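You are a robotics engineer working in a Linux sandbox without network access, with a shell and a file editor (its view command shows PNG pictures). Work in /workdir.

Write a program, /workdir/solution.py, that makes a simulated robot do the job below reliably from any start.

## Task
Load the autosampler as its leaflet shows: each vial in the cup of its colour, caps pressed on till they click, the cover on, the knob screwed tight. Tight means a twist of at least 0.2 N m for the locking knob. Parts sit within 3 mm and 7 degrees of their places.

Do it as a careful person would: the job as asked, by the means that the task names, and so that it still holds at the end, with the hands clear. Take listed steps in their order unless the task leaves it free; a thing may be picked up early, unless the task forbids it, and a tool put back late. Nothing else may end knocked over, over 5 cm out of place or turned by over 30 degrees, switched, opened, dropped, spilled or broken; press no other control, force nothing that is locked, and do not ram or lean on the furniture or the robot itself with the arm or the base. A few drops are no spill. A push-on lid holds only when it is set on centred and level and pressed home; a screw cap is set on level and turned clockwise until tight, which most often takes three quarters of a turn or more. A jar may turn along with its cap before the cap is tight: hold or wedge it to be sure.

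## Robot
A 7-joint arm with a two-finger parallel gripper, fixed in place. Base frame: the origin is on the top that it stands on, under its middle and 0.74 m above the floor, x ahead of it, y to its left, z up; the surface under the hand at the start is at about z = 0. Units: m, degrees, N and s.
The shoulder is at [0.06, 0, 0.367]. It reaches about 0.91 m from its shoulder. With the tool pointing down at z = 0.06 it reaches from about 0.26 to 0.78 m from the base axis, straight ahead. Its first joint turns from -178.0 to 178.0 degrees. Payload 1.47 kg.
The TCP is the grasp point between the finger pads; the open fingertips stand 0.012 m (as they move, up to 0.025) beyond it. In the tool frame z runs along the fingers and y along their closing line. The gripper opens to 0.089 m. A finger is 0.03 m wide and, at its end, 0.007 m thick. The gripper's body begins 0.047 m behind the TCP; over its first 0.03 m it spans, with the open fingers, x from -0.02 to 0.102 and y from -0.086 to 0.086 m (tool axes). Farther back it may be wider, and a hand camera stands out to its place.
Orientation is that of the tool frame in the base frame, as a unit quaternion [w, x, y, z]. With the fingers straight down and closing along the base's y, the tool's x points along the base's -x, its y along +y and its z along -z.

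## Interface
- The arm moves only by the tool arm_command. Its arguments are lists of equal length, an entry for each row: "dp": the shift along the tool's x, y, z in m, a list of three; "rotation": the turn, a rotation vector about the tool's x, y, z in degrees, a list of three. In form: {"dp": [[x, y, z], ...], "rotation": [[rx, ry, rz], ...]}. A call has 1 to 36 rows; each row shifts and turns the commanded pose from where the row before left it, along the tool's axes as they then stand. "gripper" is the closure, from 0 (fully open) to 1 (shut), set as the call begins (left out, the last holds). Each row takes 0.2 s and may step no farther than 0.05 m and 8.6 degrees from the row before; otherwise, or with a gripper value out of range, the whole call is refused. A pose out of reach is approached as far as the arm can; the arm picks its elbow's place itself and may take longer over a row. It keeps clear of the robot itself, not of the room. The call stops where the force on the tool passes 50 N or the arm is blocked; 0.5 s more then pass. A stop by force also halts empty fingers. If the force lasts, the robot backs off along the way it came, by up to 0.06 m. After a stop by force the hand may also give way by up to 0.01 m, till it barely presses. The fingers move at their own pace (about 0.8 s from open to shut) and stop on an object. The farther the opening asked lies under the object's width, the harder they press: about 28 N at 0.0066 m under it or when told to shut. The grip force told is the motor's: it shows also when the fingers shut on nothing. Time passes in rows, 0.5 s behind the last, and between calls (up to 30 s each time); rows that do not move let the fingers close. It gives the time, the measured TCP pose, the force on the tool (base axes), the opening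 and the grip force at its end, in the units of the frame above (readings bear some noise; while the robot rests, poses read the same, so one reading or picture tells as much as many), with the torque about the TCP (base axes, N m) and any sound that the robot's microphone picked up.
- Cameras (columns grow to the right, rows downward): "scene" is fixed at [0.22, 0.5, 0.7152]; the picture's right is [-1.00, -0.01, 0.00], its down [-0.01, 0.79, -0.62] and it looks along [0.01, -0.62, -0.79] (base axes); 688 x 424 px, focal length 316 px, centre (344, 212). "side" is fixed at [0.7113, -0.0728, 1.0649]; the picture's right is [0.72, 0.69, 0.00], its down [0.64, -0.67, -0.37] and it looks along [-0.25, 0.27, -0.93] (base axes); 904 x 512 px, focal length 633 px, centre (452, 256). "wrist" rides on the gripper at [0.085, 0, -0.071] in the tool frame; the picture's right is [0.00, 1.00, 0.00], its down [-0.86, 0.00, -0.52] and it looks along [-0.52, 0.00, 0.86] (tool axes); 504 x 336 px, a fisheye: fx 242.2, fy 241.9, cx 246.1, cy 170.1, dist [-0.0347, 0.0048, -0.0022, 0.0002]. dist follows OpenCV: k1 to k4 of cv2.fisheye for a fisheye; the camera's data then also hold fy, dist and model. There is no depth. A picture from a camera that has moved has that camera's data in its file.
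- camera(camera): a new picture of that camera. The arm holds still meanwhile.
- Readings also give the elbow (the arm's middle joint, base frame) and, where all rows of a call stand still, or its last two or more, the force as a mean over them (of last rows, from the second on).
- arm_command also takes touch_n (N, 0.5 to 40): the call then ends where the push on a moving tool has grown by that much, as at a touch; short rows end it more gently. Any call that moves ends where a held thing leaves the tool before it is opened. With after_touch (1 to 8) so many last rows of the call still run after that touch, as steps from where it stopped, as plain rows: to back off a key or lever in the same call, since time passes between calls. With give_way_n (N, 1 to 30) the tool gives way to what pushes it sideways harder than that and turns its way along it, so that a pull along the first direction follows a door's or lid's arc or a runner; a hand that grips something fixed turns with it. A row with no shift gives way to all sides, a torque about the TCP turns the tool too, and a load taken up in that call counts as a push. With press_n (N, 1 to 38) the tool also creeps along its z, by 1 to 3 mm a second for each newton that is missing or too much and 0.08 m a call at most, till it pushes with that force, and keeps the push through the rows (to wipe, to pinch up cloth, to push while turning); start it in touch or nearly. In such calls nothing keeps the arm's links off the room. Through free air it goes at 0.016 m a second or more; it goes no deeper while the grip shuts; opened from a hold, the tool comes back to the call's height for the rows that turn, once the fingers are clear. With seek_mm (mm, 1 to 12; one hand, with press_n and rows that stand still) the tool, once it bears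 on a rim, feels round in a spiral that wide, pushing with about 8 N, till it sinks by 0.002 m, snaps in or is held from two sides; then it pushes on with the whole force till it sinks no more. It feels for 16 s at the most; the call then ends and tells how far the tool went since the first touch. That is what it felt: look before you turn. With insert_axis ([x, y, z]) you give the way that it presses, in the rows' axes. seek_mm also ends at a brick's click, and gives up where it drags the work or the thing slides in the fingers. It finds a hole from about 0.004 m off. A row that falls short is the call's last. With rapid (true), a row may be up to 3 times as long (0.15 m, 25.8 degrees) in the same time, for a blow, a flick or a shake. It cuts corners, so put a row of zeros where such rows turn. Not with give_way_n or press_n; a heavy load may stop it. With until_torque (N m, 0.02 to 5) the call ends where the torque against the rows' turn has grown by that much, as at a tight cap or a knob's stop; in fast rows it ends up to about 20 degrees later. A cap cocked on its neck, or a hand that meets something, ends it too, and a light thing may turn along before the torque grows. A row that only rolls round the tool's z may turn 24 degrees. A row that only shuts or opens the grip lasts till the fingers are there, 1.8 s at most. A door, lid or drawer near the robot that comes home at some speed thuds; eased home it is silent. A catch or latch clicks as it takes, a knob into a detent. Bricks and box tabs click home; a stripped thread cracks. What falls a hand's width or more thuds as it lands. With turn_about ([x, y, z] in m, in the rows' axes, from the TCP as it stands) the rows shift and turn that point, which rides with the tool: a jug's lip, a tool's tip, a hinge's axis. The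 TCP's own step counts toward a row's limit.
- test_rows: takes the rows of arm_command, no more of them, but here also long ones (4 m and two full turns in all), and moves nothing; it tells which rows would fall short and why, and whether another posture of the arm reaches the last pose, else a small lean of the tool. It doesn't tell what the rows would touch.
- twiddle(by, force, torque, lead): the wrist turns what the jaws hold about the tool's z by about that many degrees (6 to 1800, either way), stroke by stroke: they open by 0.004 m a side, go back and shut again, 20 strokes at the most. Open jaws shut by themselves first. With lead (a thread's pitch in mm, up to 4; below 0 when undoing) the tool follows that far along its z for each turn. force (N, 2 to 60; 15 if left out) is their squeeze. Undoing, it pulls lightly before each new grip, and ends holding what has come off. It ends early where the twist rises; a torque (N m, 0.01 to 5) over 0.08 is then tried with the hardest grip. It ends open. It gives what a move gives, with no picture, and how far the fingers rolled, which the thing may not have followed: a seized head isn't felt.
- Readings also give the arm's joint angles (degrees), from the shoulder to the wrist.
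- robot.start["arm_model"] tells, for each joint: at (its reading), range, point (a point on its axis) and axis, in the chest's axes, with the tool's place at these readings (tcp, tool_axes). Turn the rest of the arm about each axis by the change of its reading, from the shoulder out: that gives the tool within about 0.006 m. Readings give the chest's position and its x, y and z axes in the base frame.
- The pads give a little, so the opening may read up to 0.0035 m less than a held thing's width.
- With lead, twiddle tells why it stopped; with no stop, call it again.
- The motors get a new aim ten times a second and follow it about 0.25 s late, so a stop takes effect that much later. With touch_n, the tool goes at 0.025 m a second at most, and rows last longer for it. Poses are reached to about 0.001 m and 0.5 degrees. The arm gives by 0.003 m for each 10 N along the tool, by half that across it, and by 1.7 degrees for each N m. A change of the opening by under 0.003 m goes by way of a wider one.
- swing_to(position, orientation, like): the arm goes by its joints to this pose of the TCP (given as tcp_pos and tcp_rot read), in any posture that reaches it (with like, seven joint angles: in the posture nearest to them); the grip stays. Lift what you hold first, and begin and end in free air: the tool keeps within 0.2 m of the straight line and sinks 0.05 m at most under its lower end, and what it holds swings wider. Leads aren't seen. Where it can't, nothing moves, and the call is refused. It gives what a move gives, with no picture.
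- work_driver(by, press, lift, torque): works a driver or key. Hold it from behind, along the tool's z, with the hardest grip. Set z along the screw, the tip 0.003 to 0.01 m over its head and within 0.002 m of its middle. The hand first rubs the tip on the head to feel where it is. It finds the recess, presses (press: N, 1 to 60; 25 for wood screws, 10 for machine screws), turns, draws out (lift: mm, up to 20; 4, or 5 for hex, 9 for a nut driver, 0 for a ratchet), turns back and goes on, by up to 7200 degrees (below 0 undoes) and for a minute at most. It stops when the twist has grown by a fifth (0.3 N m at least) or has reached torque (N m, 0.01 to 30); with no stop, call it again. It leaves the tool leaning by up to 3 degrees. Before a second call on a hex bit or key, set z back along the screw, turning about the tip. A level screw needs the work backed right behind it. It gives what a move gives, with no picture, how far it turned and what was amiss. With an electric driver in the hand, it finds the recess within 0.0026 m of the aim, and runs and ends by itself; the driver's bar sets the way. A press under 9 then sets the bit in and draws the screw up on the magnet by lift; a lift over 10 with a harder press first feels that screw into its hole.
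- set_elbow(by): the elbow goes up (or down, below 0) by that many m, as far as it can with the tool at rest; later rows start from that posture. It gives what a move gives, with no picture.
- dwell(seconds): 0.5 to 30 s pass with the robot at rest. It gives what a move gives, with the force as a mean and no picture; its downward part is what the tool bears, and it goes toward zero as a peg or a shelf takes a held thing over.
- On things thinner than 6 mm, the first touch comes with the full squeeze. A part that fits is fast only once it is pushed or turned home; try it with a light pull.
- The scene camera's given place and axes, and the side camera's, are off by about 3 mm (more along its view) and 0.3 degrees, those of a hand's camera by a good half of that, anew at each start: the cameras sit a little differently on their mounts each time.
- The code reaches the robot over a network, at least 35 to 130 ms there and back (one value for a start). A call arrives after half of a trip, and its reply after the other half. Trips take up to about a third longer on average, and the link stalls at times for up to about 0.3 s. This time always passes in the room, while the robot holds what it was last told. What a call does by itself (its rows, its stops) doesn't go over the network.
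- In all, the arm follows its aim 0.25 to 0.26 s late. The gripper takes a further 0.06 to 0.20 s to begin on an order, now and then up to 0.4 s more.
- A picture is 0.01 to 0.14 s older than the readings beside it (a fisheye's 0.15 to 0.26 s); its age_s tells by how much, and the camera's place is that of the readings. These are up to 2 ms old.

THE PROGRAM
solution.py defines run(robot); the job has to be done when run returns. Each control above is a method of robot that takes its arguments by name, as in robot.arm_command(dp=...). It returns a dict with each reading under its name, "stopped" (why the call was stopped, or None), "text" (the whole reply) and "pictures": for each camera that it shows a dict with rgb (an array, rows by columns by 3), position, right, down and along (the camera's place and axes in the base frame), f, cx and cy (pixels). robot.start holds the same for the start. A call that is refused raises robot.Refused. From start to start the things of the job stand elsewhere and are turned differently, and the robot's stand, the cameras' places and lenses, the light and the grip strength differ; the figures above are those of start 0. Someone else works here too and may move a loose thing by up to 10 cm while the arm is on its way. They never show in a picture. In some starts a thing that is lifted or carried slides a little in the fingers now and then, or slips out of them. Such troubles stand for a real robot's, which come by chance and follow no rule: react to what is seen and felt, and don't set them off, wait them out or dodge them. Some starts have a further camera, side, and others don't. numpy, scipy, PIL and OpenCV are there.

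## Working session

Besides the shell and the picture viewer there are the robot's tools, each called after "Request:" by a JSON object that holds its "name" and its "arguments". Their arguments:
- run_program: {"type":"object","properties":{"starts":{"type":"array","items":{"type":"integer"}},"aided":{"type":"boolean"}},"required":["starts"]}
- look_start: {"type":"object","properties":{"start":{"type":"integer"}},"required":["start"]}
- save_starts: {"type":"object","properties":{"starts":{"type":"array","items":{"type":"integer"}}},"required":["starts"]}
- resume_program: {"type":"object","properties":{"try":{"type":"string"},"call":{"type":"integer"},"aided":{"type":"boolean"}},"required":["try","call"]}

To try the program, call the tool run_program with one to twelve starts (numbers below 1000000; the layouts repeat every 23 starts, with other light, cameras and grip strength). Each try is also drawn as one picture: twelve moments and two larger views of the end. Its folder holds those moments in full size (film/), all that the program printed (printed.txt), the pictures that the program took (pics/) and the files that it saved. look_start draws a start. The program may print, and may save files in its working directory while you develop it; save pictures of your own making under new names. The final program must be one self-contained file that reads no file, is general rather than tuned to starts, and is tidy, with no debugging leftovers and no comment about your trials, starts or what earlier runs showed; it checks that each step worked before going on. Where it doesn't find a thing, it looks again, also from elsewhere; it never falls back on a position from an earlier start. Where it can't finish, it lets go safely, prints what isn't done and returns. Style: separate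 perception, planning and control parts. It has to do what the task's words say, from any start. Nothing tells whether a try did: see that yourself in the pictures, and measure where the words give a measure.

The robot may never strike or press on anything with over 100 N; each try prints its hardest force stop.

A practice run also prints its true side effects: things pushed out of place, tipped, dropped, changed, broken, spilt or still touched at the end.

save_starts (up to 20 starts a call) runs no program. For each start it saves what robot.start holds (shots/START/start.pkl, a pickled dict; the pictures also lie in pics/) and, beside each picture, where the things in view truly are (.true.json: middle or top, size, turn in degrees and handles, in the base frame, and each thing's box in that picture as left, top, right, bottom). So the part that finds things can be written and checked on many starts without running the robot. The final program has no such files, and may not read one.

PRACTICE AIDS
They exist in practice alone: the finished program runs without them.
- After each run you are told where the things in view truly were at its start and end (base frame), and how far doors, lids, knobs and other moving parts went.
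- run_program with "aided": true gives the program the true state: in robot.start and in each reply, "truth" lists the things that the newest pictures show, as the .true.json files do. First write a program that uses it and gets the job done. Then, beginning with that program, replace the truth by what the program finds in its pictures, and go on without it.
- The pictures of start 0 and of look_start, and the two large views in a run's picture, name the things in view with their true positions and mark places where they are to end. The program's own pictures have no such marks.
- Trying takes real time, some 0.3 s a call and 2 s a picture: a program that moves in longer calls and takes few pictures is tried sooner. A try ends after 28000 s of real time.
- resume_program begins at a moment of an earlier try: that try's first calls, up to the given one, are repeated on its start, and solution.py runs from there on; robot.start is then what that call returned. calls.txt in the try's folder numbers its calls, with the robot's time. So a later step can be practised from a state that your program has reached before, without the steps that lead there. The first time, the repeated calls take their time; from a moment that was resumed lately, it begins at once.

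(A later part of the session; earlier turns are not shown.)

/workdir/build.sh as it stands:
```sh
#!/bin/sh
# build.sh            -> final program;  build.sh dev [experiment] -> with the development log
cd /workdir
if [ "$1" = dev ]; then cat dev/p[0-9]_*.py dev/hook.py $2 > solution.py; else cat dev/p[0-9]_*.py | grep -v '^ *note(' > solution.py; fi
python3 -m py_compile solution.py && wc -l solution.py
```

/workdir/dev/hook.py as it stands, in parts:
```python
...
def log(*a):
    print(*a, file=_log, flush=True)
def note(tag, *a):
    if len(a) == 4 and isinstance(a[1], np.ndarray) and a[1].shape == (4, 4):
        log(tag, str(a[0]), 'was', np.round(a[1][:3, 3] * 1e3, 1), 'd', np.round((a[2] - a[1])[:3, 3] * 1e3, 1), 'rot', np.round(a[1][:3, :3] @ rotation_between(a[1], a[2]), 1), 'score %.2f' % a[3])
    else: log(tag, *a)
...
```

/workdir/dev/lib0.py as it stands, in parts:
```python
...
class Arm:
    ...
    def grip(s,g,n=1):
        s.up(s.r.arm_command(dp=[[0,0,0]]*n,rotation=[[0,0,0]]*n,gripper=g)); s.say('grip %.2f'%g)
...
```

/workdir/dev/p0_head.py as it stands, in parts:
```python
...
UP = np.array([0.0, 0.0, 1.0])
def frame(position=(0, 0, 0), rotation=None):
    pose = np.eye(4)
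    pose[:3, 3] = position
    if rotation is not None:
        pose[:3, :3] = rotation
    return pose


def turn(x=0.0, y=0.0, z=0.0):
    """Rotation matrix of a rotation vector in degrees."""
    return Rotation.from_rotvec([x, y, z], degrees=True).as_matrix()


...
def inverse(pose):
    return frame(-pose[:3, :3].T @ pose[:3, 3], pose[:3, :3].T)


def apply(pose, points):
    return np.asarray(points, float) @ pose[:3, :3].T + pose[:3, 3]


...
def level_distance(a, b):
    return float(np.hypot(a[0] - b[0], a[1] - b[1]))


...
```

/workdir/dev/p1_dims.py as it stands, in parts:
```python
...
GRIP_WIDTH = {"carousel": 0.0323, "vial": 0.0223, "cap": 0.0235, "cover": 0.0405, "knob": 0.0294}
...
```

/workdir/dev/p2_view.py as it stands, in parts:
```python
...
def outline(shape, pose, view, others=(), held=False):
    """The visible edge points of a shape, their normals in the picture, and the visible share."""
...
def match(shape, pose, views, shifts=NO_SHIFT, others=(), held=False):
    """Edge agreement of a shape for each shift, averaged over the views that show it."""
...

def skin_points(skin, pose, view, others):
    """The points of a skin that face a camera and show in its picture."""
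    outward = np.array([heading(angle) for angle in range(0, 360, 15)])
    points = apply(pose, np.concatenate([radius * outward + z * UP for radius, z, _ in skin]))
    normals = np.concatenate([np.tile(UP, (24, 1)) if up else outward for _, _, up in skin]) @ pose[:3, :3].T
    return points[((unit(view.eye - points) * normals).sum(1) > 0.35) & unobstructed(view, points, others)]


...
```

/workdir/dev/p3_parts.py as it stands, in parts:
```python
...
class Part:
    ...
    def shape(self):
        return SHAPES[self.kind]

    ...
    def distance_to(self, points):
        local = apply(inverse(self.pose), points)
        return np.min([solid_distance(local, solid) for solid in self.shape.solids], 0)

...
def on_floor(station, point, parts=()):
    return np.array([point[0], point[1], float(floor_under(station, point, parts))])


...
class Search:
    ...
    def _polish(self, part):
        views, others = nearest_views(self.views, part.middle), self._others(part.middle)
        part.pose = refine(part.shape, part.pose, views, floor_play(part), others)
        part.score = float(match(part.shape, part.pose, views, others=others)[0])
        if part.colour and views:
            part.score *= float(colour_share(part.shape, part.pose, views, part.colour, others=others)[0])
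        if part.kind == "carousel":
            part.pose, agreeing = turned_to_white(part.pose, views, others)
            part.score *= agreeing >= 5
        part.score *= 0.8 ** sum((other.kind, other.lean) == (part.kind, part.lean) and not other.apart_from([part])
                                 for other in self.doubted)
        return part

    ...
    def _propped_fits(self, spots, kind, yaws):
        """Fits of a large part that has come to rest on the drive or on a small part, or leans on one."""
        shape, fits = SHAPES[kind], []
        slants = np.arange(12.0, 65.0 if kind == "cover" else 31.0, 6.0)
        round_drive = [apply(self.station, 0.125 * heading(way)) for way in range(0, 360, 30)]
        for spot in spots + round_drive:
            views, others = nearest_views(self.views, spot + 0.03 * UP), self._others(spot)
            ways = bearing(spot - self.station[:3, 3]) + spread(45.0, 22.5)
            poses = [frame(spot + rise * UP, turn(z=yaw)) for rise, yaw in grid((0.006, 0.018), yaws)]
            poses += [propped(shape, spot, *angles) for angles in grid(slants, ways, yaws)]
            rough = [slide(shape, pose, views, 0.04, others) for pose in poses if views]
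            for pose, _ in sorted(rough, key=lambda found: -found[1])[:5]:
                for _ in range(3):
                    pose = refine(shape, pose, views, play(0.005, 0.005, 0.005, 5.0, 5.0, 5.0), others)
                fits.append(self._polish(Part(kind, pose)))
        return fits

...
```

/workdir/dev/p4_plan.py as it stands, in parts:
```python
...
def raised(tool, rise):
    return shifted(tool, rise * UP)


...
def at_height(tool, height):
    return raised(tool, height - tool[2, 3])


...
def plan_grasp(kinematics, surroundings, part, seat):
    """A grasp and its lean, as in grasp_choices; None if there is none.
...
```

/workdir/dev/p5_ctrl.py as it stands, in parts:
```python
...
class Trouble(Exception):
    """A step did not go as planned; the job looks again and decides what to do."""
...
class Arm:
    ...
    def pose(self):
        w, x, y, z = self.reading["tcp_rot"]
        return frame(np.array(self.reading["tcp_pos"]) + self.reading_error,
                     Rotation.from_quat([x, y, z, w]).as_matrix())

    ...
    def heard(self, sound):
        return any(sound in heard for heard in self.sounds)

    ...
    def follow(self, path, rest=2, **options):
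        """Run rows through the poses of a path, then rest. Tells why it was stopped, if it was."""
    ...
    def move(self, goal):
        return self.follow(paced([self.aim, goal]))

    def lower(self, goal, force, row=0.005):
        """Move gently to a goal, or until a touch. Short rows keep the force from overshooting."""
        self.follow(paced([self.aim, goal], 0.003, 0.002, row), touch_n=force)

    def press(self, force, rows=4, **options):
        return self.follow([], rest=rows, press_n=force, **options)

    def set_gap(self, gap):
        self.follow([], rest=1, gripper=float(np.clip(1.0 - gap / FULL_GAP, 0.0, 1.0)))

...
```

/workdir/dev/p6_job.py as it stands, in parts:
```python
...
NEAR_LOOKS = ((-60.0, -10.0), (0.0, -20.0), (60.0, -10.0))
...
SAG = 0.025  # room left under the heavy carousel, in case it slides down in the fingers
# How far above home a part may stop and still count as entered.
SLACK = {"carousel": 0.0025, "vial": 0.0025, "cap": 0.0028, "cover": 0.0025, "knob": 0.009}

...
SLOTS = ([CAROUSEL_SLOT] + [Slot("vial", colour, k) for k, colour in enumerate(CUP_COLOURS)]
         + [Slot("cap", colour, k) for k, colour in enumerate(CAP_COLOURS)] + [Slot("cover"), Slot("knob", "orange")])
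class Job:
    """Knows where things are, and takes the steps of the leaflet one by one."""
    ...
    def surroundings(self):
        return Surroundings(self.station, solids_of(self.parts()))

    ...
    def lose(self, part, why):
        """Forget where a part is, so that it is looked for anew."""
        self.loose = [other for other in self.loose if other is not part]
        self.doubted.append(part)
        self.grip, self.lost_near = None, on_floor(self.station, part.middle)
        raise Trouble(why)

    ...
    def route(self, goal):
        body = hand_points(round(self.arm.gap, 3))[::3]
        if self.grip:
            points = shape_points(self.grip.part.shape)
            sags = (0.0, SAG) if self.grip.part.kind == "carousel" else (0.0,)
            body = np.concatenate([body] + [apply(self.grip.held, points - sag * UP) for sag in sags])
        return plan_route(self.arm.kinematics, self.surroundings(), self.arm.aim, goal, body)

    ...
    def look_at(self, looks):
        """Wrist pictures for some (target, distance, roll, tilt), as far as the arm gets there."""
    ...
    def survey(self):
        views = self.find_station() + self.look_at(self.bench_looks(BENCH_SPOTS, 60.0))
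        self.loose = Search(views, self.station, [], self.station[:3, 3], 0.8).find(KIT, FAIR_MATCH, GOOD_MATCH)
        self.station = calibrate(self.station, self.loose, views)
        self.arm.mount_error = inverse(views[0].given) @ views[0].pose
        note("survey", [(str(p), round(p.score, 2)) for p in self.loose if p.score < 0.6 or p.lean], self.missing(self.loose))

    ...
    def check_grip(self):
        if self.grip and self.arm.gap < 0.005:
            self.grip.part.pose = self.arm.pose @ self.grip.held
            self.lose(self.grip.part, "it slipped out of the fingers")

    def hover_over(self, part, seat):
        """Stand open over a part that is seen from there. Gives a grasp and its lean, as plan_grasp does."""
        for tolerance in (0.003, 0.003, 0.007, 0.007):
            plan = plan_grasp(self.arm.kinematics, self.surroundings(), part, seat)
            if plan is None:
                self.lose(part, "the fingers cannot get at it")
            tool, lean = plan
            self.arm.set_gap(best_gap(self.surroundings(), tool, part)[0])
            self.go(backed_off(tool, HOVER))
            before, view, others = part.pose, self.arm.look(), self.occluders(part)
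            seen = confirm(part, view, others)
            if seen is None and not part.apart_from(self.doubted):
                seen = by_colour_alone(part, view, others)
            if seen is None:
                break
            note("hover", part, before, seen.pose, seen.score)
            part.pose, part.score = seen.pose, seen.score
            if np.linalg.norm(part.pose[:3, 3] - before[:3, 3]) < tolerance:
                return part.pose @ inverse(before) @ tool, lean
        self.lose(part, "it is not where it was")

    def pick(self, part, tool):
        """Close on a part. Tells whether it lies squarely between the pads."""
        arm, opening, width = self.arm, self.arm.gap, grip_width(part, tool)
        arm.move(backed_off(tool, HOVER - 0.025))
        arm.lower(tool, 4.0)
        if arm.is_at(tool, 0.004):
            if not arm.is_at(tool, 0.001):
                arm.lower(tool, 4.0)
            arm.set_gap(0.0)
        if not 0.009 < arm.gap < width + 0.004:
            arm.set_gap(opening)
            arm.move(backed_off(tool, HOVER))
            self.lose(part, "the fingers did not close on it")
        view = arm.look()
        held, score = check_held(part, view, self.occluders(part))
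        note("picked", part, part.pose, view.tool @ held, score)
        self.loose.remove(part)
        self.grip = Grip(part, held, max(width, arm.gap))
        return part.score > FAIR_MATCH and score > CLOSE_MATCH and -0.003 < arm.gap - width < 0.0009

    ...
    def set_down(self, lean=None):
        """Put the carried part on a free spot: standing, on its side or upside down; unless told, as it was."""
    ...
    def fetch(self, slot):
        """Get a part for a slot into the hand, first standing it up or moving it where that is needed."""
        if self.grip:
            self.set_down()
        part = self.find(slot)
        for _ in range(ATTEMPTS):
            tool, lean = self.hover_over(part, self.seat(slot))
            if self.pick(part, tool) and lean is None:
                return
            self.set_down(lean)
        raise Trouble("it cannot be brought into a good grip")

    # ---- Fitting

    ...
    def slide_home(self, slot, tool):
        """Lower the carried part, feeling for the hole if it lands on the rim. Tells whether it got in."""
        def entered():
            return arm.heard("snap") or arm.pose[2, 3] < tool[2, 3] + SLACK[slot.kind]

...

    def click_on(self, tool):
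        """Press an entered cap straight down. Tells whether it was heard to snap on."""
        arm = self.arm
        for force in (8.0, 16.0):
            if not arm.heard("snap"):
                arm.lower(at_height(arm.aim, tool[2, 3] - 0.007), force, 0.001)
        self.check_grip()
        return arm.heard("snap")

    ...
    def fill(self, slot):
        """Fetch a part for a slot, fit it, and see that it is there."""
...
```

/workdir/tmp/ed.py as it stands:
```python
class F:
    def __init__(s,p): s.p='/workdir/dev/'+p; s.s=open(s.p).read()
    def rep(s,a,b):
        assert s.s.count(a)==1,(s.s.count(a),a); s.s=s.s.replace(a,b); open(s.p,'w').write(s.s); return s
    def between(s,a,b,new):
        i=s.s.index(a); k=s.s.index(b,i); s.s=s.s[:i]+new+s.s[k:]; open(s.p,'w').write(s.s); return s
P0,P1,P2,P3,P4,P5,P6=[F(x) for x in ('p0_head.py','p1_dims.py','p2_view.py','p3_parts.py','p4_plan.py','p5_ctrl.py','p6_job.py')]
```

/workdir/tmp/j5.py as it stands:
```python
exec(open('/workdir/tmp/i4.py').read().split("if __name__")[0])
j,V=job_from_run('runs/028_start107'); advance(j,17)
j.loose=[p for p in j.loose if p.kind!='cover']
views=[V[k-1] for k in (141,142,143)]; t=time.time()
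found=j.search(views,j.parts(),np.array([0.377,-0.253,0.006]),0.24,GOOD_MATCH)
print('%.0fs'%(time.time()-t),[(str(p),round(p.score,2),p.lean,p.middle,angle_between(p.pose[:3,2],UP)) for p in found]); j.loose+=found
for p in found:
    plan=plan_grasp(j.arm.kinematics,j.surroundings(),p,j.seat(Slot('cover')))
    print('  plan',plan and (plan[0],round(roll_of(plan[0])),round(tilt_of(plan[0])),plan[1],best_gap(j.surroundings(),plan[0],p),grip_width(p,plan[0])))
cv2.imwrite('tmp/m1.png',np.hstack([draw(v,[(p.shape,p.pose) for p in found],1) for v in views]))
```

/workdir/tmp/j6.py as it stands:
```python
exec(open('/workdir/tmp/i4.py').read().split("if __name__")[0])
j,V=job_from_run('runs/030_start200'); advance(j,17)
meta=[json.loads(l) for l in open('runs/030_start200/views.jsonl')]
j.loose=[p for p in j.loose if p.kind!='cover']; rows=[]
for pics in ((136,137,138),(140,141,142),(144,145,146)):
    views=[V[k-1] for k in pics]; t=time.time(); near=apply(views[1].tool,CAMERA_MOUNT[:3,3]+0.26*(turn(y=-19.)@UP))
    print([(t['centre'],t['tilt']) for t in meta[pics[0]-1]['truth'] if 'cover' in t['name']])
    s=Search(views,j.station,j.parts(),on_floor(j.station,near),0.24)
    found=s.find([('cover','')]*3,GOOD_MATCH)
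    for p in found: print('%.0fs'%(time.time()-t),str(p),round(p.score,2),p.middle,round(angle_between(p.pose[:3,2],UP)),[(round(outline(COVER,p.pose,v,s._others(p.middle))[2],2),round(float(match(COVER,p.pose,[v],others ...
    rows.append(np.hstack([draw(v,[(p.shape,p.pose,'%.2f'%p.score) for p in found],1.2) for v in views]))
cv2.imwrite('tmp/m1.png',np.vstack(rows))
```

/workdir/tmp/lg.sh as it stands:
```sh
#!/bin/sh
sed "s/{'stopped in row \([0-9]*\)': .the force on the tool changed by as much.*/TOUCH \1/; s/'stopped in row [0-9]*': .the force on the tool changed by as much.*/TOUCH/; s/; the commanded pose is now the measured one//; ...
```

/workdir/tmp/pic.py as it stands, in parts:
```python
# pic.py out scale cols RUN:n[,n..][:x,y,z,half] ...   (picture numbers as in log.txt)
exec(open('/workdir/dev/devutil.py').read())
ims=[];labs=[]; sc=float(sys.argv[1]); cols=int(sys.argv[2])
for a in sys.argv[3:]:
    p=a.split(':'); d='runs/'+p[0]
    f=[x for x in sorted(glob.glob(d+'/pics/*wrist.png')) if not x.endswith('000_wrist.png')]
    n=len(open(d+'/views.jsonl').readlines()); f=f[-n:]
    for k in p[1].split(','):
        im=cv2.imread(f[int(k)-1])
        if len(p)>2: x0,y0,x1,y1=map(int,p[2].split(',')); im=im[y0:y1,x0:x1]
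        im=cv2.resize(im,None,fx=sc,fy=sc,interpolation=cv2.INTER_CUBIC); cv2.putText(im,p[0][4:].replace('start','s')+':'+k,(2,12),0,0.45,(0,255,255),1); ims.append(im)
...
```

View /workdir/tmp/m1.png

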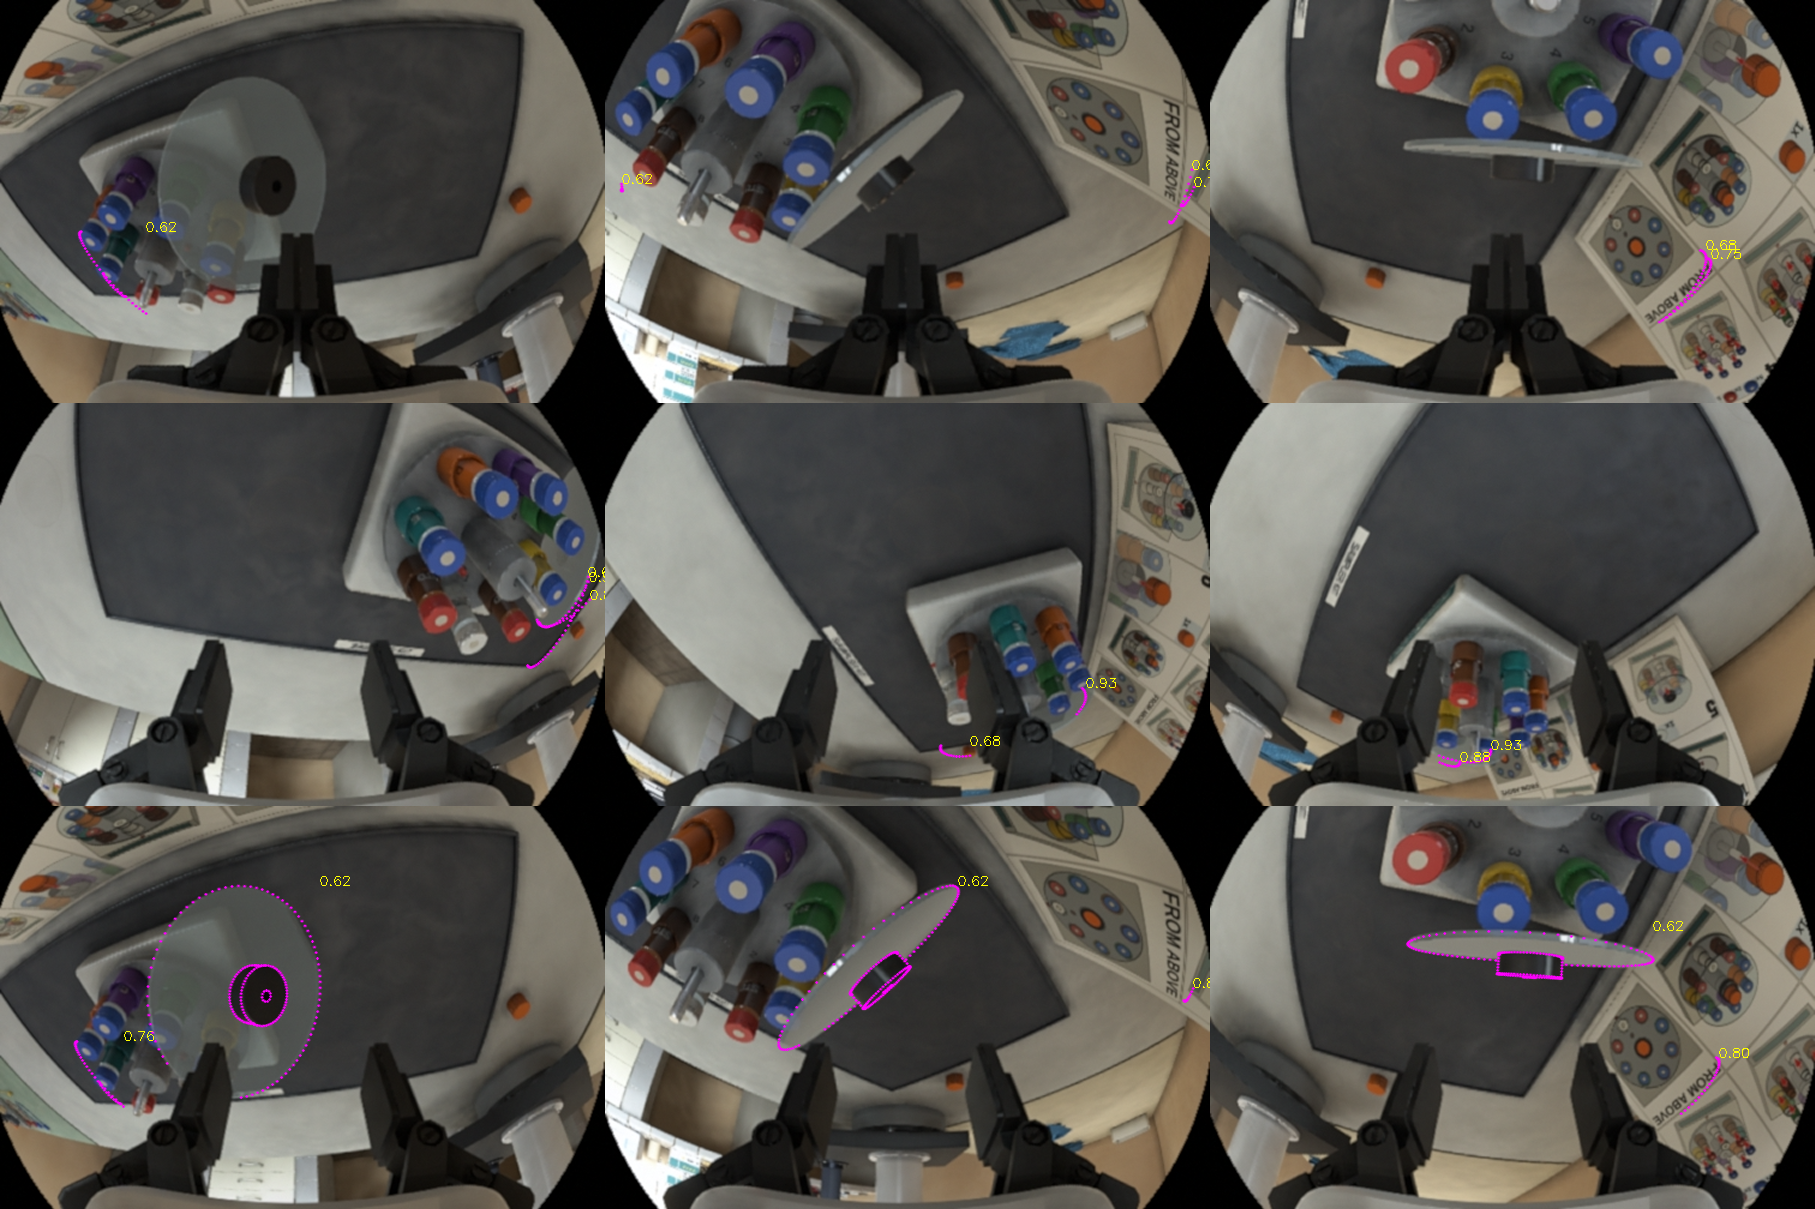

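```bash
cd /workdir; sh tmp/lg.sh runs/030_start103 200 | grep -A40 "INJECT DROP white" | grep -v "^ #[0-9]* [0-9.]* " | cut -c1-150 | head -24;  sh tmp/lg.sh runs/030_start107 200 | grep -A900 "INJECT DROP cover" | grep -E "^(INJ|TROU|near|hover|picked|held|seated)|gripper': 1.0" | cut -c1-150; echo;  sh tmp/lg.sh runs/030_start200 200 | grep -A130 "INJECT DROP white" | grep -v "^ #[0-9]* [0-9.]* n[0-9]* ->" | cut -c1-150 | head -60
```

```text
INJECT DROP white cap [ -5. -126. 129.]
TROUBLE it slipped out of the fingers
SLOT white cap at cup 1
 #204 picture 60 rerr [-0.3 0.6 -0. ] pose-aim [ 0.4 -0. -0. ]
 #206 picture 61 rerr [-0.5 0.4 -0.1] pose-aim [-0.1 -0.2 -0.2]
 #208 picture 62 rerr [-0.4 0.5 0.3] pose-aim [ 0.2 -0. 0.3]
near [('white cap', 0.74, 180.0, array([0.533 , 0.1419, 0.012 ]))]
TROUBLE the fingers cannot get at it
SLOT white cap at cup 1
 #210 picture 63 rerr [-0.9 0.5 -0.2] pose-aim [-0.3 -0. -0.2]
 #212 picture 64 rerr [-0.5 0.4 0.1] pose-aim [ 0. 0. -0.]
 #214 picture 65 rerr [-0.2 0.8 0. ] pose-aim [0.2 0.4 0. ]
near [('white cap', 0.72, 0.0, array([0.533 , 0.1422, 0.012 ]))]
TROUBLE the fingers cannot get at it
SLOT white cap at cup 1
 #216 picture 66 rerr [-0.3 0.4 -0.3] pose-aim [-0. -0.3 -0.3]
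 #218 picture 67 rerr [-0.7 0.5 0. ] pose-aim [-0.3 -0. 0. ]
 #220 picture 68 rerr [-0.3 0.6 0.3] pose-aim [0.4 0.2 0.4]
near [('white cap', 0.61, 180.0, array([0.5329, 0.142 , 0.012 ]))]
TROUBLE the fingers cannot get at it
SLOT white cap at cup 1
 #222 picture 69 rerr [-0.4 0.1 0. ] pose-aim [-0. -0.3 -0.2]
 #224 picture 70 rerr [-0.6 0.7 -0.2] pose-aim [-0.3 0.4 -0.3]
 #226 picture 71 rerr [-0.7 0.8 0. ] pose-aim [ 0.2 -0.1 0. ]
INJECT DROP cover [ 40. 12. 227.]
 #404 884.8 n1 {'gripper': 1.0} -> [ 460.1 -237.6 257.4] r8 t0.0 F [ 0.1 -0. 0.2] g0.0/18 q3=10 
TROUBLE it slipped out of the fingers
near [('cover', 0.65, 0.0, array([ 0.4142, -0.2923, 0.074 ]))]
hover cover was [ 420.8 -289.7 68.5] d [-1. -0.6 0. ] rot [0. 0. 0.] score 0.66
 #416 941.0 n1 {'gripper': 1.0} -> [ 397.5 -299. 87.7] r29 t40.7 F [-0.1 0.2 0. ] g41.1/24 q3=29 
picked cover was [ 419.8 -290.3 68.5] d [0.1 0.2 0.2] rot [-0. 0. -0.] score 0.60
INJECT DROP cover [103. 73. 178.]
 #421 948.9 n1 {'gripper': 1.0} -> [ 398.1 -298.4 207.8] r29 t40.4 F [0.1 0. 0.2] g0.1/20 q3=30 
TROUBLE it slipped out of the fingers
near [('cover', 0.66, 0.0, array([ 0.3941, -0.2321, 0.0711]))]
hover cover was [ 401.6 -231.3 66.1] d [ 0.3 -0.8 0. ] rot [0. 0. 0.] score 0.79
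 #433 1000.4 n1 {'gripper': 1.0} -> [ 375.7 -234.7 83.7] r28 t54.1 F [-0.1 0.1 0.5] g41.7/25 q3=30 
picked cover was [ 401.8 -232.1 66.1] d [-0.1 -0.2 0.1] rot [ 0. -0. 0.] score 0.69
hover cover was [421.7 94.8 0. ] d [-0.7 0.4 0. ] rot [0. 0. 0.] score 0.80
 #445 1028.5 n1 {'gripper': 1.0} -> [420.7 95.2 30.9] r-7 t0.0 F [ 0.1 -0.1 0.4] g41.8/25 q3=159 
picked cover was [420.9 95.2 0. ] d [-0.5 -0.5 -0. ] rot [-0. -0. 0.] score 0.77
hover cover was [420.9 95.4 0. ] d [ 0.1 -0.1 0. ] rot [0. 0. 0.] score 0.79
 #456 1050.8 n1 {'gripper': 1.0} -> [421.1 95.2 30.3] r-7 t0.0 F [-0.2 -0.3 0.3] g41.9/24 q3=157 
picked cover was [421. 95.4 0. ] d [ 0.1 -0.6 -0. ] rot [-0. -0. -0.] score 0.77
hover cover was [421.5 94.7 0. ] d [-0. 0. 0.] rot [0. 0. 0.] score 0.78
 #467 1073.4 n1 {'gripper': 1.0} -> [421.2 94.9 30.8] r-7 t0.0 F [0.1 0.2 0.2] g41.9/25 q3=156 
picked cover was [421.5 94.7 0. ] d [ 0.2 0.1 -0. ] rot [ 0. 0. -0.] score 0.76
hover cover was [421.8 95.1 0. ] d [-1. -0.3 0. ] rot [0. 0. 0.] score 0.79
 #478 1096.1 n1 {'gripper': 1.0} -> [420.6 94.5 30.7] r-7 t-0.1 F [ 0.1 -0. 0.1] g42.0/25 q3=155 
picked cover was [420.8 94.8 0. ] d [ 0.3 -0.5 -0. ] rot [0. 0. 0.] score 0.75
hover cover was [421.7 95.4 0. ] d [0.1 0. 0. ] rot [0. 0. 0.] score 0.79
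 #490 1120.4 n1 {'gripper': 1.0} -> [422.1 95.3 31.2] r-7 t0.3 F [0.1 0.2 0.3] g41.9/24 q3=154 
picked cover was [421.8 95.4 0. ] d [ 0.1 -0.4 -0. ] rot [-0. -0. 0.] score 0.78
hover cover was [420.6 95.3 0. ] d [ 0.4 -0. 0. ] rot [0. 0. 0.] score 0.79
 #501 1142.9 n1 {'gripper': 1.0} -> [421. 94.6 30.6] r-7 t-0.2 F [-0. -0.1 0.3] g42.1/24 q3=152 
picked cover was [420.9 95.3 0. ] d [-0.1 -1. -0. ] rot [-0. -0. -0.] score 0.74
hover cover was [422.3 95.1 0. ] d [0.3 0. 0. ] rot [0. 0. 0.] score 0.80
 #512 1165.7 n1 {'gripper': 1.0} -> [422.8 95.6 30.7] r-7 t0.2 F [0.1 0.1 0.3] g42.2/24 q3=152 
picked cover was [422.6 95.1 0. ] d [-0.2 0.2 -0. ] rot [0. 0. 0.] score 0.78
hover cover was [421.1 95.2 0. ] d [ 0.5 -0.1 0. ] rot [0. 0. 0.] score 0.80
 #524 1188.9 n1 {'gripper': 1.0} -> [422. 94.7 30.9] r-7 t0.2 F [0.2 0. 0.2] g42.0/25 q3=158 
picked cover was [421.6 95. 0. ] d [-0.1 -0.6 -0. ] rot [ 0. 0. -0.] score 0.74
hover cover was [420.3 94.8 0. ] d [ 0. -0.1 0. ] rot [0. 0. 0.] score 0.80
 #535 1211.4 n1 {'gripper': 1.0} -> [419.5 94.6 31.2] r-7 t-0.2 F [ 0. -0. 0.] g41.6/25 q3=156 
picked cover was [420.3 94.7 0. ] d [-0.8 -0.5 -0. ] rot [-0. -0. -0.] score 0.76
TROUBLE it cannot be brought into a good grip
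hover cover was [420. 95. 0.] d [0.2 0.1 0. ] rot [0. 0. 0.] score 0.79
 #547 1234.7 n1 {'gripper': 1.0} -> [420.5 94.6 31.3] r-7 t0.3 F [0. 0.1 1.6] g41.8/25 q3=156 
picked cover was [420.2 95.1 0. ] d [ 0.2 -1. -0. ] rot [-0. -0. 0.] score 0.79
hover cover was [421. 94.2 0. ] d [-0.1 0.2 0. ] rot [0. 0. 0.] score 0.78
 #559 1258.6 n1 {'gripper': 1.0} -> [420.5 94.6 31.2] r-7 t0.1 F [0.1 0. 0.3] g42.1/25 q3=154 
picked cover was [420.9 94.5 0. ] d [ 0.3 -0.2 -0. ] rot [-0. -0. 0.] score 0.76
hover cover was [421.3 95.2 0. ] d [-0.2 0.1 0. ] rot [0. 0. 0.] score 0.79
 #570 1281.0 n1 {'gripper': 1.0} -> [421.6 94.9 31.3] r-7 t0.2 F [ 0.1 -0.1 0.3] g41.9/24 q3=154 
picked cover was [421.2 95.3 0. ] d [-0.1 -0.6 -0. ] rot [-0. -0. -0.] score 0.75
hover cover was [421.5 94.8 0. ] d [ 0.2 -0.1 0. ] rot [0. 0. 0.] score 0.79
 #582 1304.8 n1 {'gripper': 1.0} -> [421.6 94.8 31. ] r-7 t-0.3 F [ 0.1 -0.2 0.4] g41.9/25 q3=152 
picked cover was [421.7 94.7 0. ] d [ 0.1 -0.4 -0. ] rot [-0. -0. 0.] score 0.76
hover cover was [421.2 95.3 0. ] d [0.1 0.1 0. ] rot [0. 0. 0.] score 0.80
 #593 1327.6 n1 {'gripper': 1.0} -> [421.5 94.9 30.3] r-7 t0.3 F [-0.1 -0. 0. ] g42.1/25 q3=152 
picked cover was [421.3 95.4 0. ] d [-0.2 -1.4 0. ] rot [-0. -0. 0.] score 0.77
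hover cover was [422.1 93.3 0. ] d [-1.3 1.2 0. ] rot [0. 0. 0.] score 0.78
 #605 1350.8 n1 {'gripper': 1.0} -> [420.2 94.5 31.1] r-7 t0.1 F [0. 0. 0.1] g42.2/25 q3=159 
picked cover was [420.8 94.4 0. ] d [ 0.3 -0.1 -0. ] rot [-0. -0. -0.] score 0.79
hover cover was [421.7 95.5 0. ] d [-0.2 -0.3 0. ] rot [0. 0. 0.] score 0.79
 #617 1374.9 n1 {'gripper': 1.0} -> [421.3 95.6 31.4] r-7 t-0.1 F [-0. 0.1 0.2] g41.9/25 q3=155 
picked cover was [421.5 95.2 0. ] d [-0.2 -0.1 -0. ] rot [-0. -0. -0.] score 0.77
hover cover was [420.6 94.9 0. ] d [0.4 0.3 0. ] rot [0. 0. 0.] score 0.78
 #629 1398.8 n1 {'gripper': 1.0} -> [421.6 95.4 30.7] r-7 t-0.2 F [ 0.1 -0.1 0.2] g41.7/24 q3=154 
picked cover was [421. 95.2 0. ] d [ 0.2 -0.5 -0. ] rot [ 0. 0. -0.] score 0.77
hover cover was [421.4 95.1 0. ] d [-0.2 -0.1 0. ] rot [0. 0. 0.] score 0.78
 #640 1421.2 n1 {'gripper': 1.0} -> [421.3 95.3 31.1] r-7 t0.2 F [-0.2 -0.1 0.2] g42.0/25 q3=154 
picked cover was [421.3 95. 0. ] d [ 0.2 -0.1 -0. ] rot [-0. -0. -0.] score 0.78
hover cover was [420.5 95.4 -0. ] d [-0.2 0. 0. ] rot [0. 0. 0.] score 0.81
 #651 1443.4 n1 {'gripper': 1.0} -> [420.3 94.8 31.3] r-7 t-0.1 F [ 0. -0.2 0.5] g41.8/24 q3=153 
picked cover was [420.4 95.4 -0. ] d [ 0.2 -0.6 -0. ] rot [-0. -0. 0.] score 0.75
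TROUBLE it slipped out of the fingers
near [('cover', 0.75, 0.0, array([0.4199, 0.0994, 0.009 ]))]
hover cover was [419.9 99.4 -0. ] d [-0. -0.1 0. ] rot [0. 0. 0.] score 0.80
 #667 1476.0 n1 {'gripper': 1.0} -> [420.2 99.4 30.5] r-38 t0.4 F [ 0. -0.1 0.1] g41.6/25 q3=158 
picked cover was [419.8 99.3 -0. ] d [-0.4 -0.1 -0. ] rot [-0. 0. -0.] score 0.72
hover cover was [421.4 94.7 0. ] d [0.4 0.2 0. ] rot [0. 0. 0.] score 0.79
 #678 1500.5 n1 {'gripper': 1.0} -> [422.4 94.7 30.7] r8 t0.2 F [0.2 0. 0.4] g41.5/25 q3=157 
picked cover was [421.7 94.9 0. ] d [-0. -1. -0.] rot [-0. -0. 0.] score 0.74
hover cover was [421.2 95.6 -0. ] d [ 0.5 -0.1 0. ] rot [0. 0. 0.] score 0.80
 #689 1524.4 n1 {'gripper': 1.0} -> [422.1 95.6 29.9] r-8 t-0.1 F [0. 0. 0.1] g41.4/25 q3=153 
picked cover was [421.8 95.5 -0. ] d [-0.7 -0.3 -0. ] rot [0. 0. 0.] score 0.72
INJECT DROP cover [ -3. -107. 230.]
 #694 1534.1 n1 {'gripper': 1.0} -> [ 503.9 -118.6 259.6] r1 t-0.1 F [-0.2 0.1 0. ] g0.1/20 q3=103 
TROUBLE it slipped out of the fingers
near [('cover', 0.83, 0.0, array([ 0.6072, -0.1988, 0.0686]))]
hover cover was [ 600.5 -201.3 63.1] d [-1. 0.3 0. ] rot [0. 0. 0.] score 0.87
 #710 1585.9 n1 {'gripper': 1.0} -> [ 624.8 -190.5 85.7] r9 t-21.1 F [-0.1 0.1 0. ] g38.9/26 q3=125 
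picked cover was [ 599.5 -201. 63.1] d [-0.5 -0.6 0.3] rot [-0. 0. 0.] score 0.70
held cover was [-11.8 0.3 33.7] d [ 0.2 0.2 -0.5] rot [-0. -0.4 -0. ] score 0.76
seated cover was [ 500.4 -225.3 114. ] d [-0.3 0. 0. ] rot [0. 0. 0.] score 0.91
hover orange knob was [ 89.3 -321.4 0. ] d [-0.1 -0.1 0. ] rot [0. 0. 0.] score 0.87
 #729 1624.8 n1 {'gripper': 1.0} -> [ 89.1 -320.7 28.2] r2 t0.4 F [ 0. 0.2 -0.2] g29.0/25 q3=110 
picked orange knob was [ 89.3 -321.6 0. ] d [-0.1 -0. -0. ] rot [ 0. 0. 97.4] score 0.55
held orange knob was [ 0.4 -0. 28. ] d [0. 0.2 0.1] rot [-0. -0.4 -0. ] score 0.66
seated orange knob was [ 500.4 -225.3 132. ] d [0.2 0.3 0. ] rot [0. 0. 0.] score 0.87

INJECT DROP white cap [402. 16. 107.]
 #194 426.1 n1 {'gripper': 0.511} -> [ 310.3 -171.1 106.7] r-3 t-0.3 F [-0.2 0.3 0. ] g43.7/0 q3=-8 
 #196 429.7 n1 {'gripper': 1.0} -> [ 310.9 -171.4 135.3] r-3 t-0.3 F [ 0.1 -0.1 -0.1] g0.0/22 q3=-9 
TROUBLE it slipped out of the fingers
SLOT white cap at cup 1
 #198 picture 59 rerr [-0.4 0.6 0. ] pose-aim [0.3 0.2 0. ]
 #200 picture 60 rerr [-0.4 0.4 -0.3] pose-aim [-0.1 -0.2 -0.3]
 #202 picture 61 rerr [-0.5 0.5 -0.3] pose-aim [-0.4 0.4 -0.1]
near [('white cap', 0.81, 180.0, array([ 0.3343, -0.1649, 0.006 ]))]
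 #203 449.4 n1 {'gripper': 0.545} -> [ 336.2 -156.7 171.7] r55 t-9.9 F [-0.2 -0. -0.1] g40.2/0 q3=-4 
 #205 picture 62 rerr [-0.4 0.3 -0.3] pose-aim [-0. -0.3 0.2]
hover white cap was [ 334.3 -164.9 12. ] d [ -0.3 0.1 -12. ] rot [-180. 0. -0.] score 0.75
 #206 455.3 n1 {'gripper': 0.545} -> [ 333.6 -165.7 98.3] r-14 t-0.1 F [ 0. 0. -0.4] g40.2/0 q3=-6 
 #208 picture 63 rerr [-0.2 0. -0.4] pose-aim [ 0.3 -0.4 -0.4]
hover white cap was [ 334. -164.8 0. ] d [ 0. -0.5 0. ] rot [0. 0. 0.] score 0.83
 #210 463.1 n13 {'touch_n': 4.0} -> [ 335.2 -165.8 27. ] r-14 t0.1 F [-0. -0. 0.2] g40.2/0 q3=0 
 #211 464.3 n3 {'touch_n': 4.0} -> [ 334.7 -164.9 26.8] r-14 t0.2 F [-0.1 -0.3 -0.3] g40.2/0 q3=-1 
 #212 465.9 n1 {'gripper': 1.0} -> [ 334.7 -164.9 26.7] r-14 t0.2 F [-0. -0. -0.1] g0.2/23 q3=-1 
 #213 467.4 n1 {'gripper': 0.548} -> [ 334.7 -164.9 26.7] r-14 t0.2 F [0.1 0. 0.2] g40.1/0 q3=-1 
TROUBLE the fingers did not close on it
SLOT white cap at cup 1
 #216 picture 64 rerr [-0.5 0.3 -0.2] pose-aim [-0. 0.4 0.3]
 #218 picture 65 rerr [-0.5 0.5 -0. ] pose-aim [-0. 0.4 0.1]
 #220 picture 66 rerr [-0.3 0.2 0. ] pose-aim [-0.1 -0.2 0. ]
near [('white cap', 0.82, 180.0, array([ 0.2777, -0.1397, 0.006 ]))]
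 #221 488.3 n1 {'gripper': 0.545} -> [ 359.5 -150.6 172.1] r56 t-10.0 F [-0.1 -0. -0. ] g40.1/0 q3=-4 
 #223 picture 67 rerr [-0.4 0.5 -0.2] pose-aim [-0. 0. -0.]
hover white cap was [ 277.7 -139.7 12. ] d [ -0. 0.3 -12. ] rot [-180. 0. -0.] score 0.76
 #224 493.7 n1 {'gripper': 0.545} -> [ 278. -140.9 97.9] r3 t0.1 F [0.4 0.1 0.2] g40.1/0 q3=-7 
 #226 picture 68 rerr [-0.3 0.4 -0. ] pose-aim [-0. 0.3 -0. ]
hover white cap was [ 277.6 -139.4 0. ] d [-0.3 -0.1 -0. ] rot [0. 0. 0.] score 0.82
 #228 501.6 n13 {'touch_n': 4.0} -> [ 276.9 -138.7 28.1] r3 t0.1 F [ 0. -0.1 -0.1] g40.1/0 q3=2 
 #229 502.8 n3 {'touch_n': 4.0} -> [ 277.9 -138.7 28. ] r2 t-0.3 F [ 0.2 -0.1 -0.1] g40.1/0 q3=3 
 #230 504.0 n1 {'gripper': 1.0} -> [ 277.9 -138.7 28.1] r2 t-0.3 F [-0.1 0.1 0.2] g23.6/28 q3=3 
 #231 picture 69 rerr [-0.2 0.5 -0.2] pose-aim [0.5 0.5 0.4]
picked white cap was [ 277.3 -139.5 -0. ] d [0.6 1. 0. ] rot [ 0. 0. -29.9] score 0.49
INJECT DROP white cap [403. -27. 88.]
 #233 507.9 n1 {'gripper': 0.511} -> [ 278.4 -141.7 87.9] r3 t-0.3 F [0.1 0.1 0. ] g43.9/0 q3=-4 
 #235 511.5 n1 {'gripper': 1.0} -> [ 277.7 -139.8 120.9] r3 t-0.3 F [-0. -0. 0.] g0.0/22 q3=-4 
TROUBLE it slipped out of the fingers
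SLOT white cap at cup 1
 #237 picture 70 rerr [-0.3 0.8 -0.4] pose-aim [-0.1 0.5 -0.1]
 #239 picture 71 rerr [-0.3 0.6 -0.6] pose-aim [-0.1 -0.2 -0.3]
 #241 picture 72 rerr [-0.3 0.4 0. ] pose-aim [-0. -0. 0.6]
near [('white cap', 0.81, 180.0, array([ 0.2751, -0.1348, 0.006 ]))]
 #242 530.4 n1 {'gripper': 0.545} -> [ 304.2 -125.2 173. ] r54 t-10.2 F [-0.2 -0.2 0. ] g40.1/0 q3=0 
 #244 picture 73 rerr [-0.2 0.4 -0.3] pose-aim [ 0.3 -0.1 -0.1]
hover white cap was [ 275.1 -134.8 12. ] d [ -0.4 -0. -12. ] rot [-180. 0. -0.] score 0.76
 #245 535.9 n1 {'gripper': 0.545} -> [ 276. -135.4 97.6] r2 t0.1 F [-0.1 -0.1 0.3] g40.1/0 q3=-2 
 #247 picture 74 rerr [-0.1 0.6 -0.2] pose-aim [0.3 0.4 0.1]
hover white cap was [ 274.7 -134.9 0. ] d [0.3 0.3 0. ] rot [0. 0. 0.] score 0.82
 #249 543.7 n13 {'touch_n': 4.0} -> [ 274.6 -134.6 26.7] r2 t-0.2 F [-0.2 -0.4 0. ] g40.1/0 q3=-1 
 #250 544.9 n1 {'gripper': 1.0} -> [ 274.5 -134.6 26.7] r2 t0.3 F [-0.1 -0. 0.2] g23.0/28 q3=0 
 #251 picture 75 rerr [-0. 0.3 -0.3] pose-aim [-0.2 -0.3 -0.2]
picked white cap was [ 275. -134.6 0. ] d [-0.2 -0.4 -0. ] rot [ 0. 0. -30.1] score 0.47
 #253 picture 76 rerr [-0.2 0.4 -0.1] pose-aim [0. 0.2 0.5]
held white cap was [ 0.1 -0. 26.6] d [-0.3 0.1 0. ] rot [ 0. -1. -0.] score 0.51
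 before 0.51
 #255 557.7 n18 {'touch_n': 3.0} -> [538.5 165.8 127.8] r-3 t0.5 F [-0.8 -0.4 1.6] g23.0/27 q3=18 TOUCH 16
 #256 559.7 n11 {'touch_n': 8.0} -> [538.8 166.1 127.4] r-3 t0.3 F [ 1.3 0.2 -0.8] g23.0/28 q3=18 {'heard': 'snap', TOUCH
```

```bash
cd /workdir; cat > tmp/e.py <<'E'
exec(open('tmp/ed.py').read())
P2.rep('''def skin_points(''','''def support(shape, pose, views, others):
    """Less than 1 where the views show only fragments of an outline, which may match anything."""
    return min(sum(outline(shape, pose, view, others)[2] for view in views) / 1.3, 1.0)


def skin_points(''')
P3.rep('''        part.score = float(match(part.shape, part.pose, views, others=others)[0])
        if part.colour and views:''','''        part.score = float(match(part.shape, part.pose, views, others=others)[0])
        part.score *= support(part.shape, part.pose, views, others)
        if part.colour and views:''')
P3.rep('''for pose in poses if views]''','''for pose in poses
                     if support(shape, pose, views, others) > 0.9]''')
P6.rep('''# How far above home a part may stop and still count as entered.
SLACK = {"carousel": 0.0025, "vial": 0.0025, "cap": 0.0028, "cover": 0.0025, "knob": 0.009}''',
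'''# How far above home the hand may stop with a part that has entered, as it may have slid a little in the fingers.
SLACK = {"carousel": 0.006, "vial": 0.006, "cap": 0.0028, "cover": 0.006, "knob": 0.009}''')
P6.between('''        def entered():''','''    def click_on''','''        def entered(slack=SLACK[slot.kind]):
            return arm.heard("snap") or arm.pose[2, 3] < tool[2, 3] + slack

        arm, row = self.arm, 0.001 if slot.kind == "cap" else 0.0025
        arm.lower(raised(tool, -0.003), 3.0, row)
        if not entered(SLACK["knob" if slot.kind == "knob" else "cap"]):
            arm.lower(at_height(between(arm.aim, tool, 0.5), tool[2, 3] - 0.003), 6.0, row)
        if not entered():
            arm.press(8.0, rows=3, seek_mm=4.0, insert_axis=(arm.aim[:3, :3].T @ -UP).tolist())
        self.check_grip()
        return entered()

''')
P6.rep('''        if not entered(SLACK["knob" if slot.kind == "knob" else "cap"]):''','''        if not entered(SLACK["knob"] if slot.kind == "knob" else 0.0028):''')
P6.rep('''            if plan is None:
                self.lose(part, "the fingers cannot get at it")
            tool, lean = plan
''','''            if plan is None:
                self.make_room(part)
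                continue
            tool, lean = plan
''')
P6.rep('''    def pick(self, part, tool):''','''    def make_room(self, part):
        """Move away a small part that is in the way of a grasp."""
        for other in sorted(self.loose, key=lambda other: other.distance_to(part.middle)):
            close = other is not part and other.distance_to(part.middle) < part.shape.radius + 0.06
            if close and other.colour and plan_grasp(self.arm.kinematics, self.surroundings(), other, None):
                tool, lean = self.hover_over(other, None)
                self.pick(other, tool)
                self.set_down(lean)
                return
        self.lose(part, "the fingers cannot get at it")

    def pick(self, part, tool):''')
P6.rep('''            self.set_down(lean)
        raise Trouble("it cannot''','''            self.set_down(lean)
            if part.kind == "cover":  # the flats of its hub do not show, so they are sought by trial
                part.pose = part.pose @ frame(rotation=turn(z=15.0))
        raise Trouble("it cannot''')
E
python3 tmp/e.py; OMP_NUM_THREADS=1 python3 tmp/j6.py; OMP_NUM_THREADS=1 python3 tmp/j5.py; OMP_NUM_THREADS=1 python3 tmp/pic.py 1.3 3 030_start103:60,61,62
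```

```text
[([0.534, 0.029, 0.071], 56)]
23s cover 0.56 [0.5331 0.03   0.0703] 54 [(0.0, 0.0, True), (0.0, 0.0, True), (0.0, 0.0, True)]
[([0.534, 0.029, 0.071], 56)]
24s cover 0.51 [ 0.6806 -0.0133  0.0766] 64 [(0.0, 0.0, False), (0.0, 0.0, True), (0.0, 0.0, True)]
[([0.534, 0.029, 0.071], 56)]
30s cover 0.62 [0.5334 0.0296 0.0704] 54 [(0.0, 0.0, True), (0.0, 0.0, True), (0.0, 0.0, True)]
30s cover 0.51 [ 0.5937 -0.1533  0.0715] 46 [(0.0, 0.0, False), (0.0, 0.0, True), (0.0, 0.0, True)]
28s [('cover', 0.67, 0.0, array([ 0.39  , -0.257 ,  0.0672]), 49.48686274113135)]
  plan (array([[ 0.6566, -0.1573,  0.7376,  0.3738],
       [-0.4197, -0.8888,  0.1841, -0.261 ],
       [ 0.6267, -0.4305, -0.6496,  0.0814],
       [ 0.    ,  0.    ,  0.    ,  1.    ]]), 30, 44, None, (np.float64(0.0575), 0.006602384838597017), 0.0405)
```

View /workdir/tmp/m1.png

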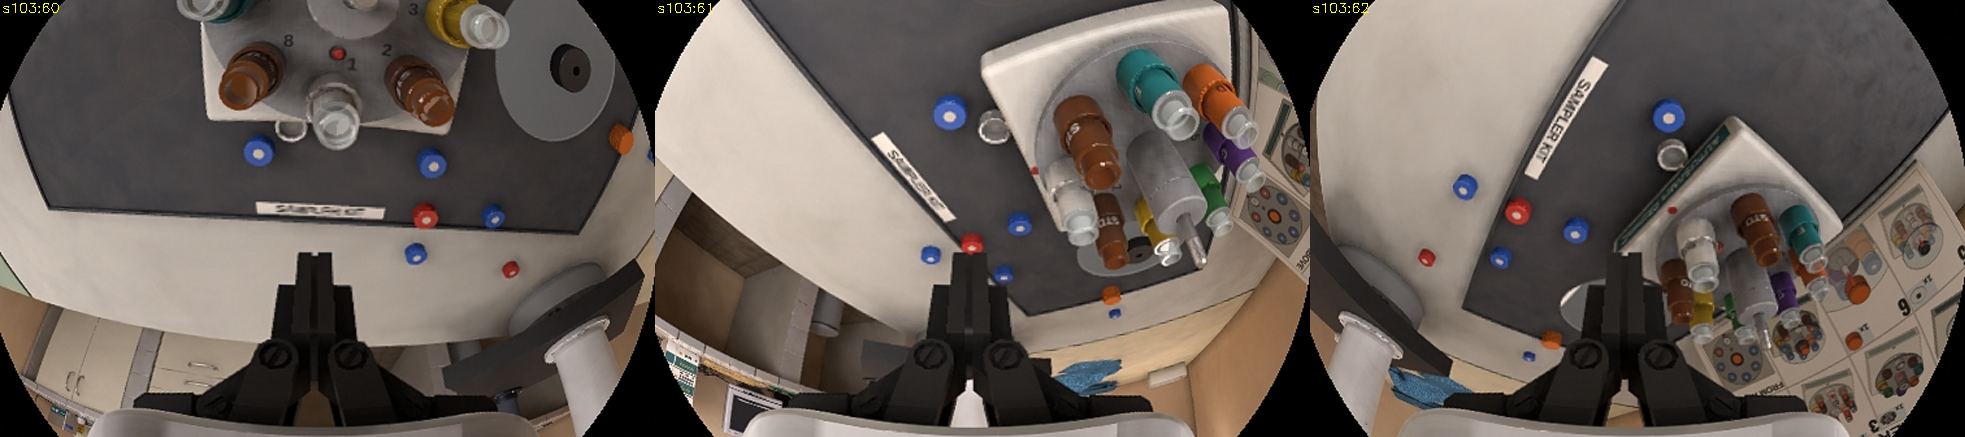

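```bash
cd /workdir; cat > dev/e13.py <<'E'

# ---- experiment: where do caps end that are dropped over the carousel
_rng = np.random.default_rng()
class Dropped(Exception): pass
_go = Job.go
def _go_dropping(self, goal):
    part = self.grip and self.grip.part
    if part and part.kind == "cap" and goal[2, 3] > 0.12 and level_distance(goal[:3, 3], self.station[:3, 3]) < 0.1:
        path = self.route(goal) or []
        ks = [k for k, t in enumerate(path) if k > 4 and level_distance(t[:3, 3], self.station[:3, 3]) < 0.085]
        log("share of rows over the carousel", len(ks), len(path))
        k = _rng.choice(ks)
        self.arm.follow(path[:k + 1])
        log("INJECT DROP", part, np.round(apply(inverse(self.station), self.arm.pose[:3, 3]) * 1e3), "goal", np.round(apply(inverse(self.station), goal[:3, 3]) * 1e3))
        near = on_floor(self.station, self.arm.pose[:3, 3])
        self.arm.set_gap(GRIP_WIDTH[part.kind] + 0.01); self.arm.move(raised(self.arm.aim, 0.03)); self.arm.set_gap(0.0)
        self.grip = None
        self.look_at([(near, 0.26, roll, tilt) for roll, tilt in NEAR_LOOKS + ((0.0, 20.0),)])
        raise Dropped
    _go(self, goal)
Job.go = _go_dropping
def _work(self):
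    self.survey()
    for slot in SLOTS[:17]:
        for _ in range(3):
            try:
                note("SLOT", str(slot)); self.fill(slot); break
            except Trouble as t: note("TROUBLE", t)
            except Dropped: break
Job.work = _work
E
sh build.sh dev dev/e13.py
```

```text
1997 solution.py
```

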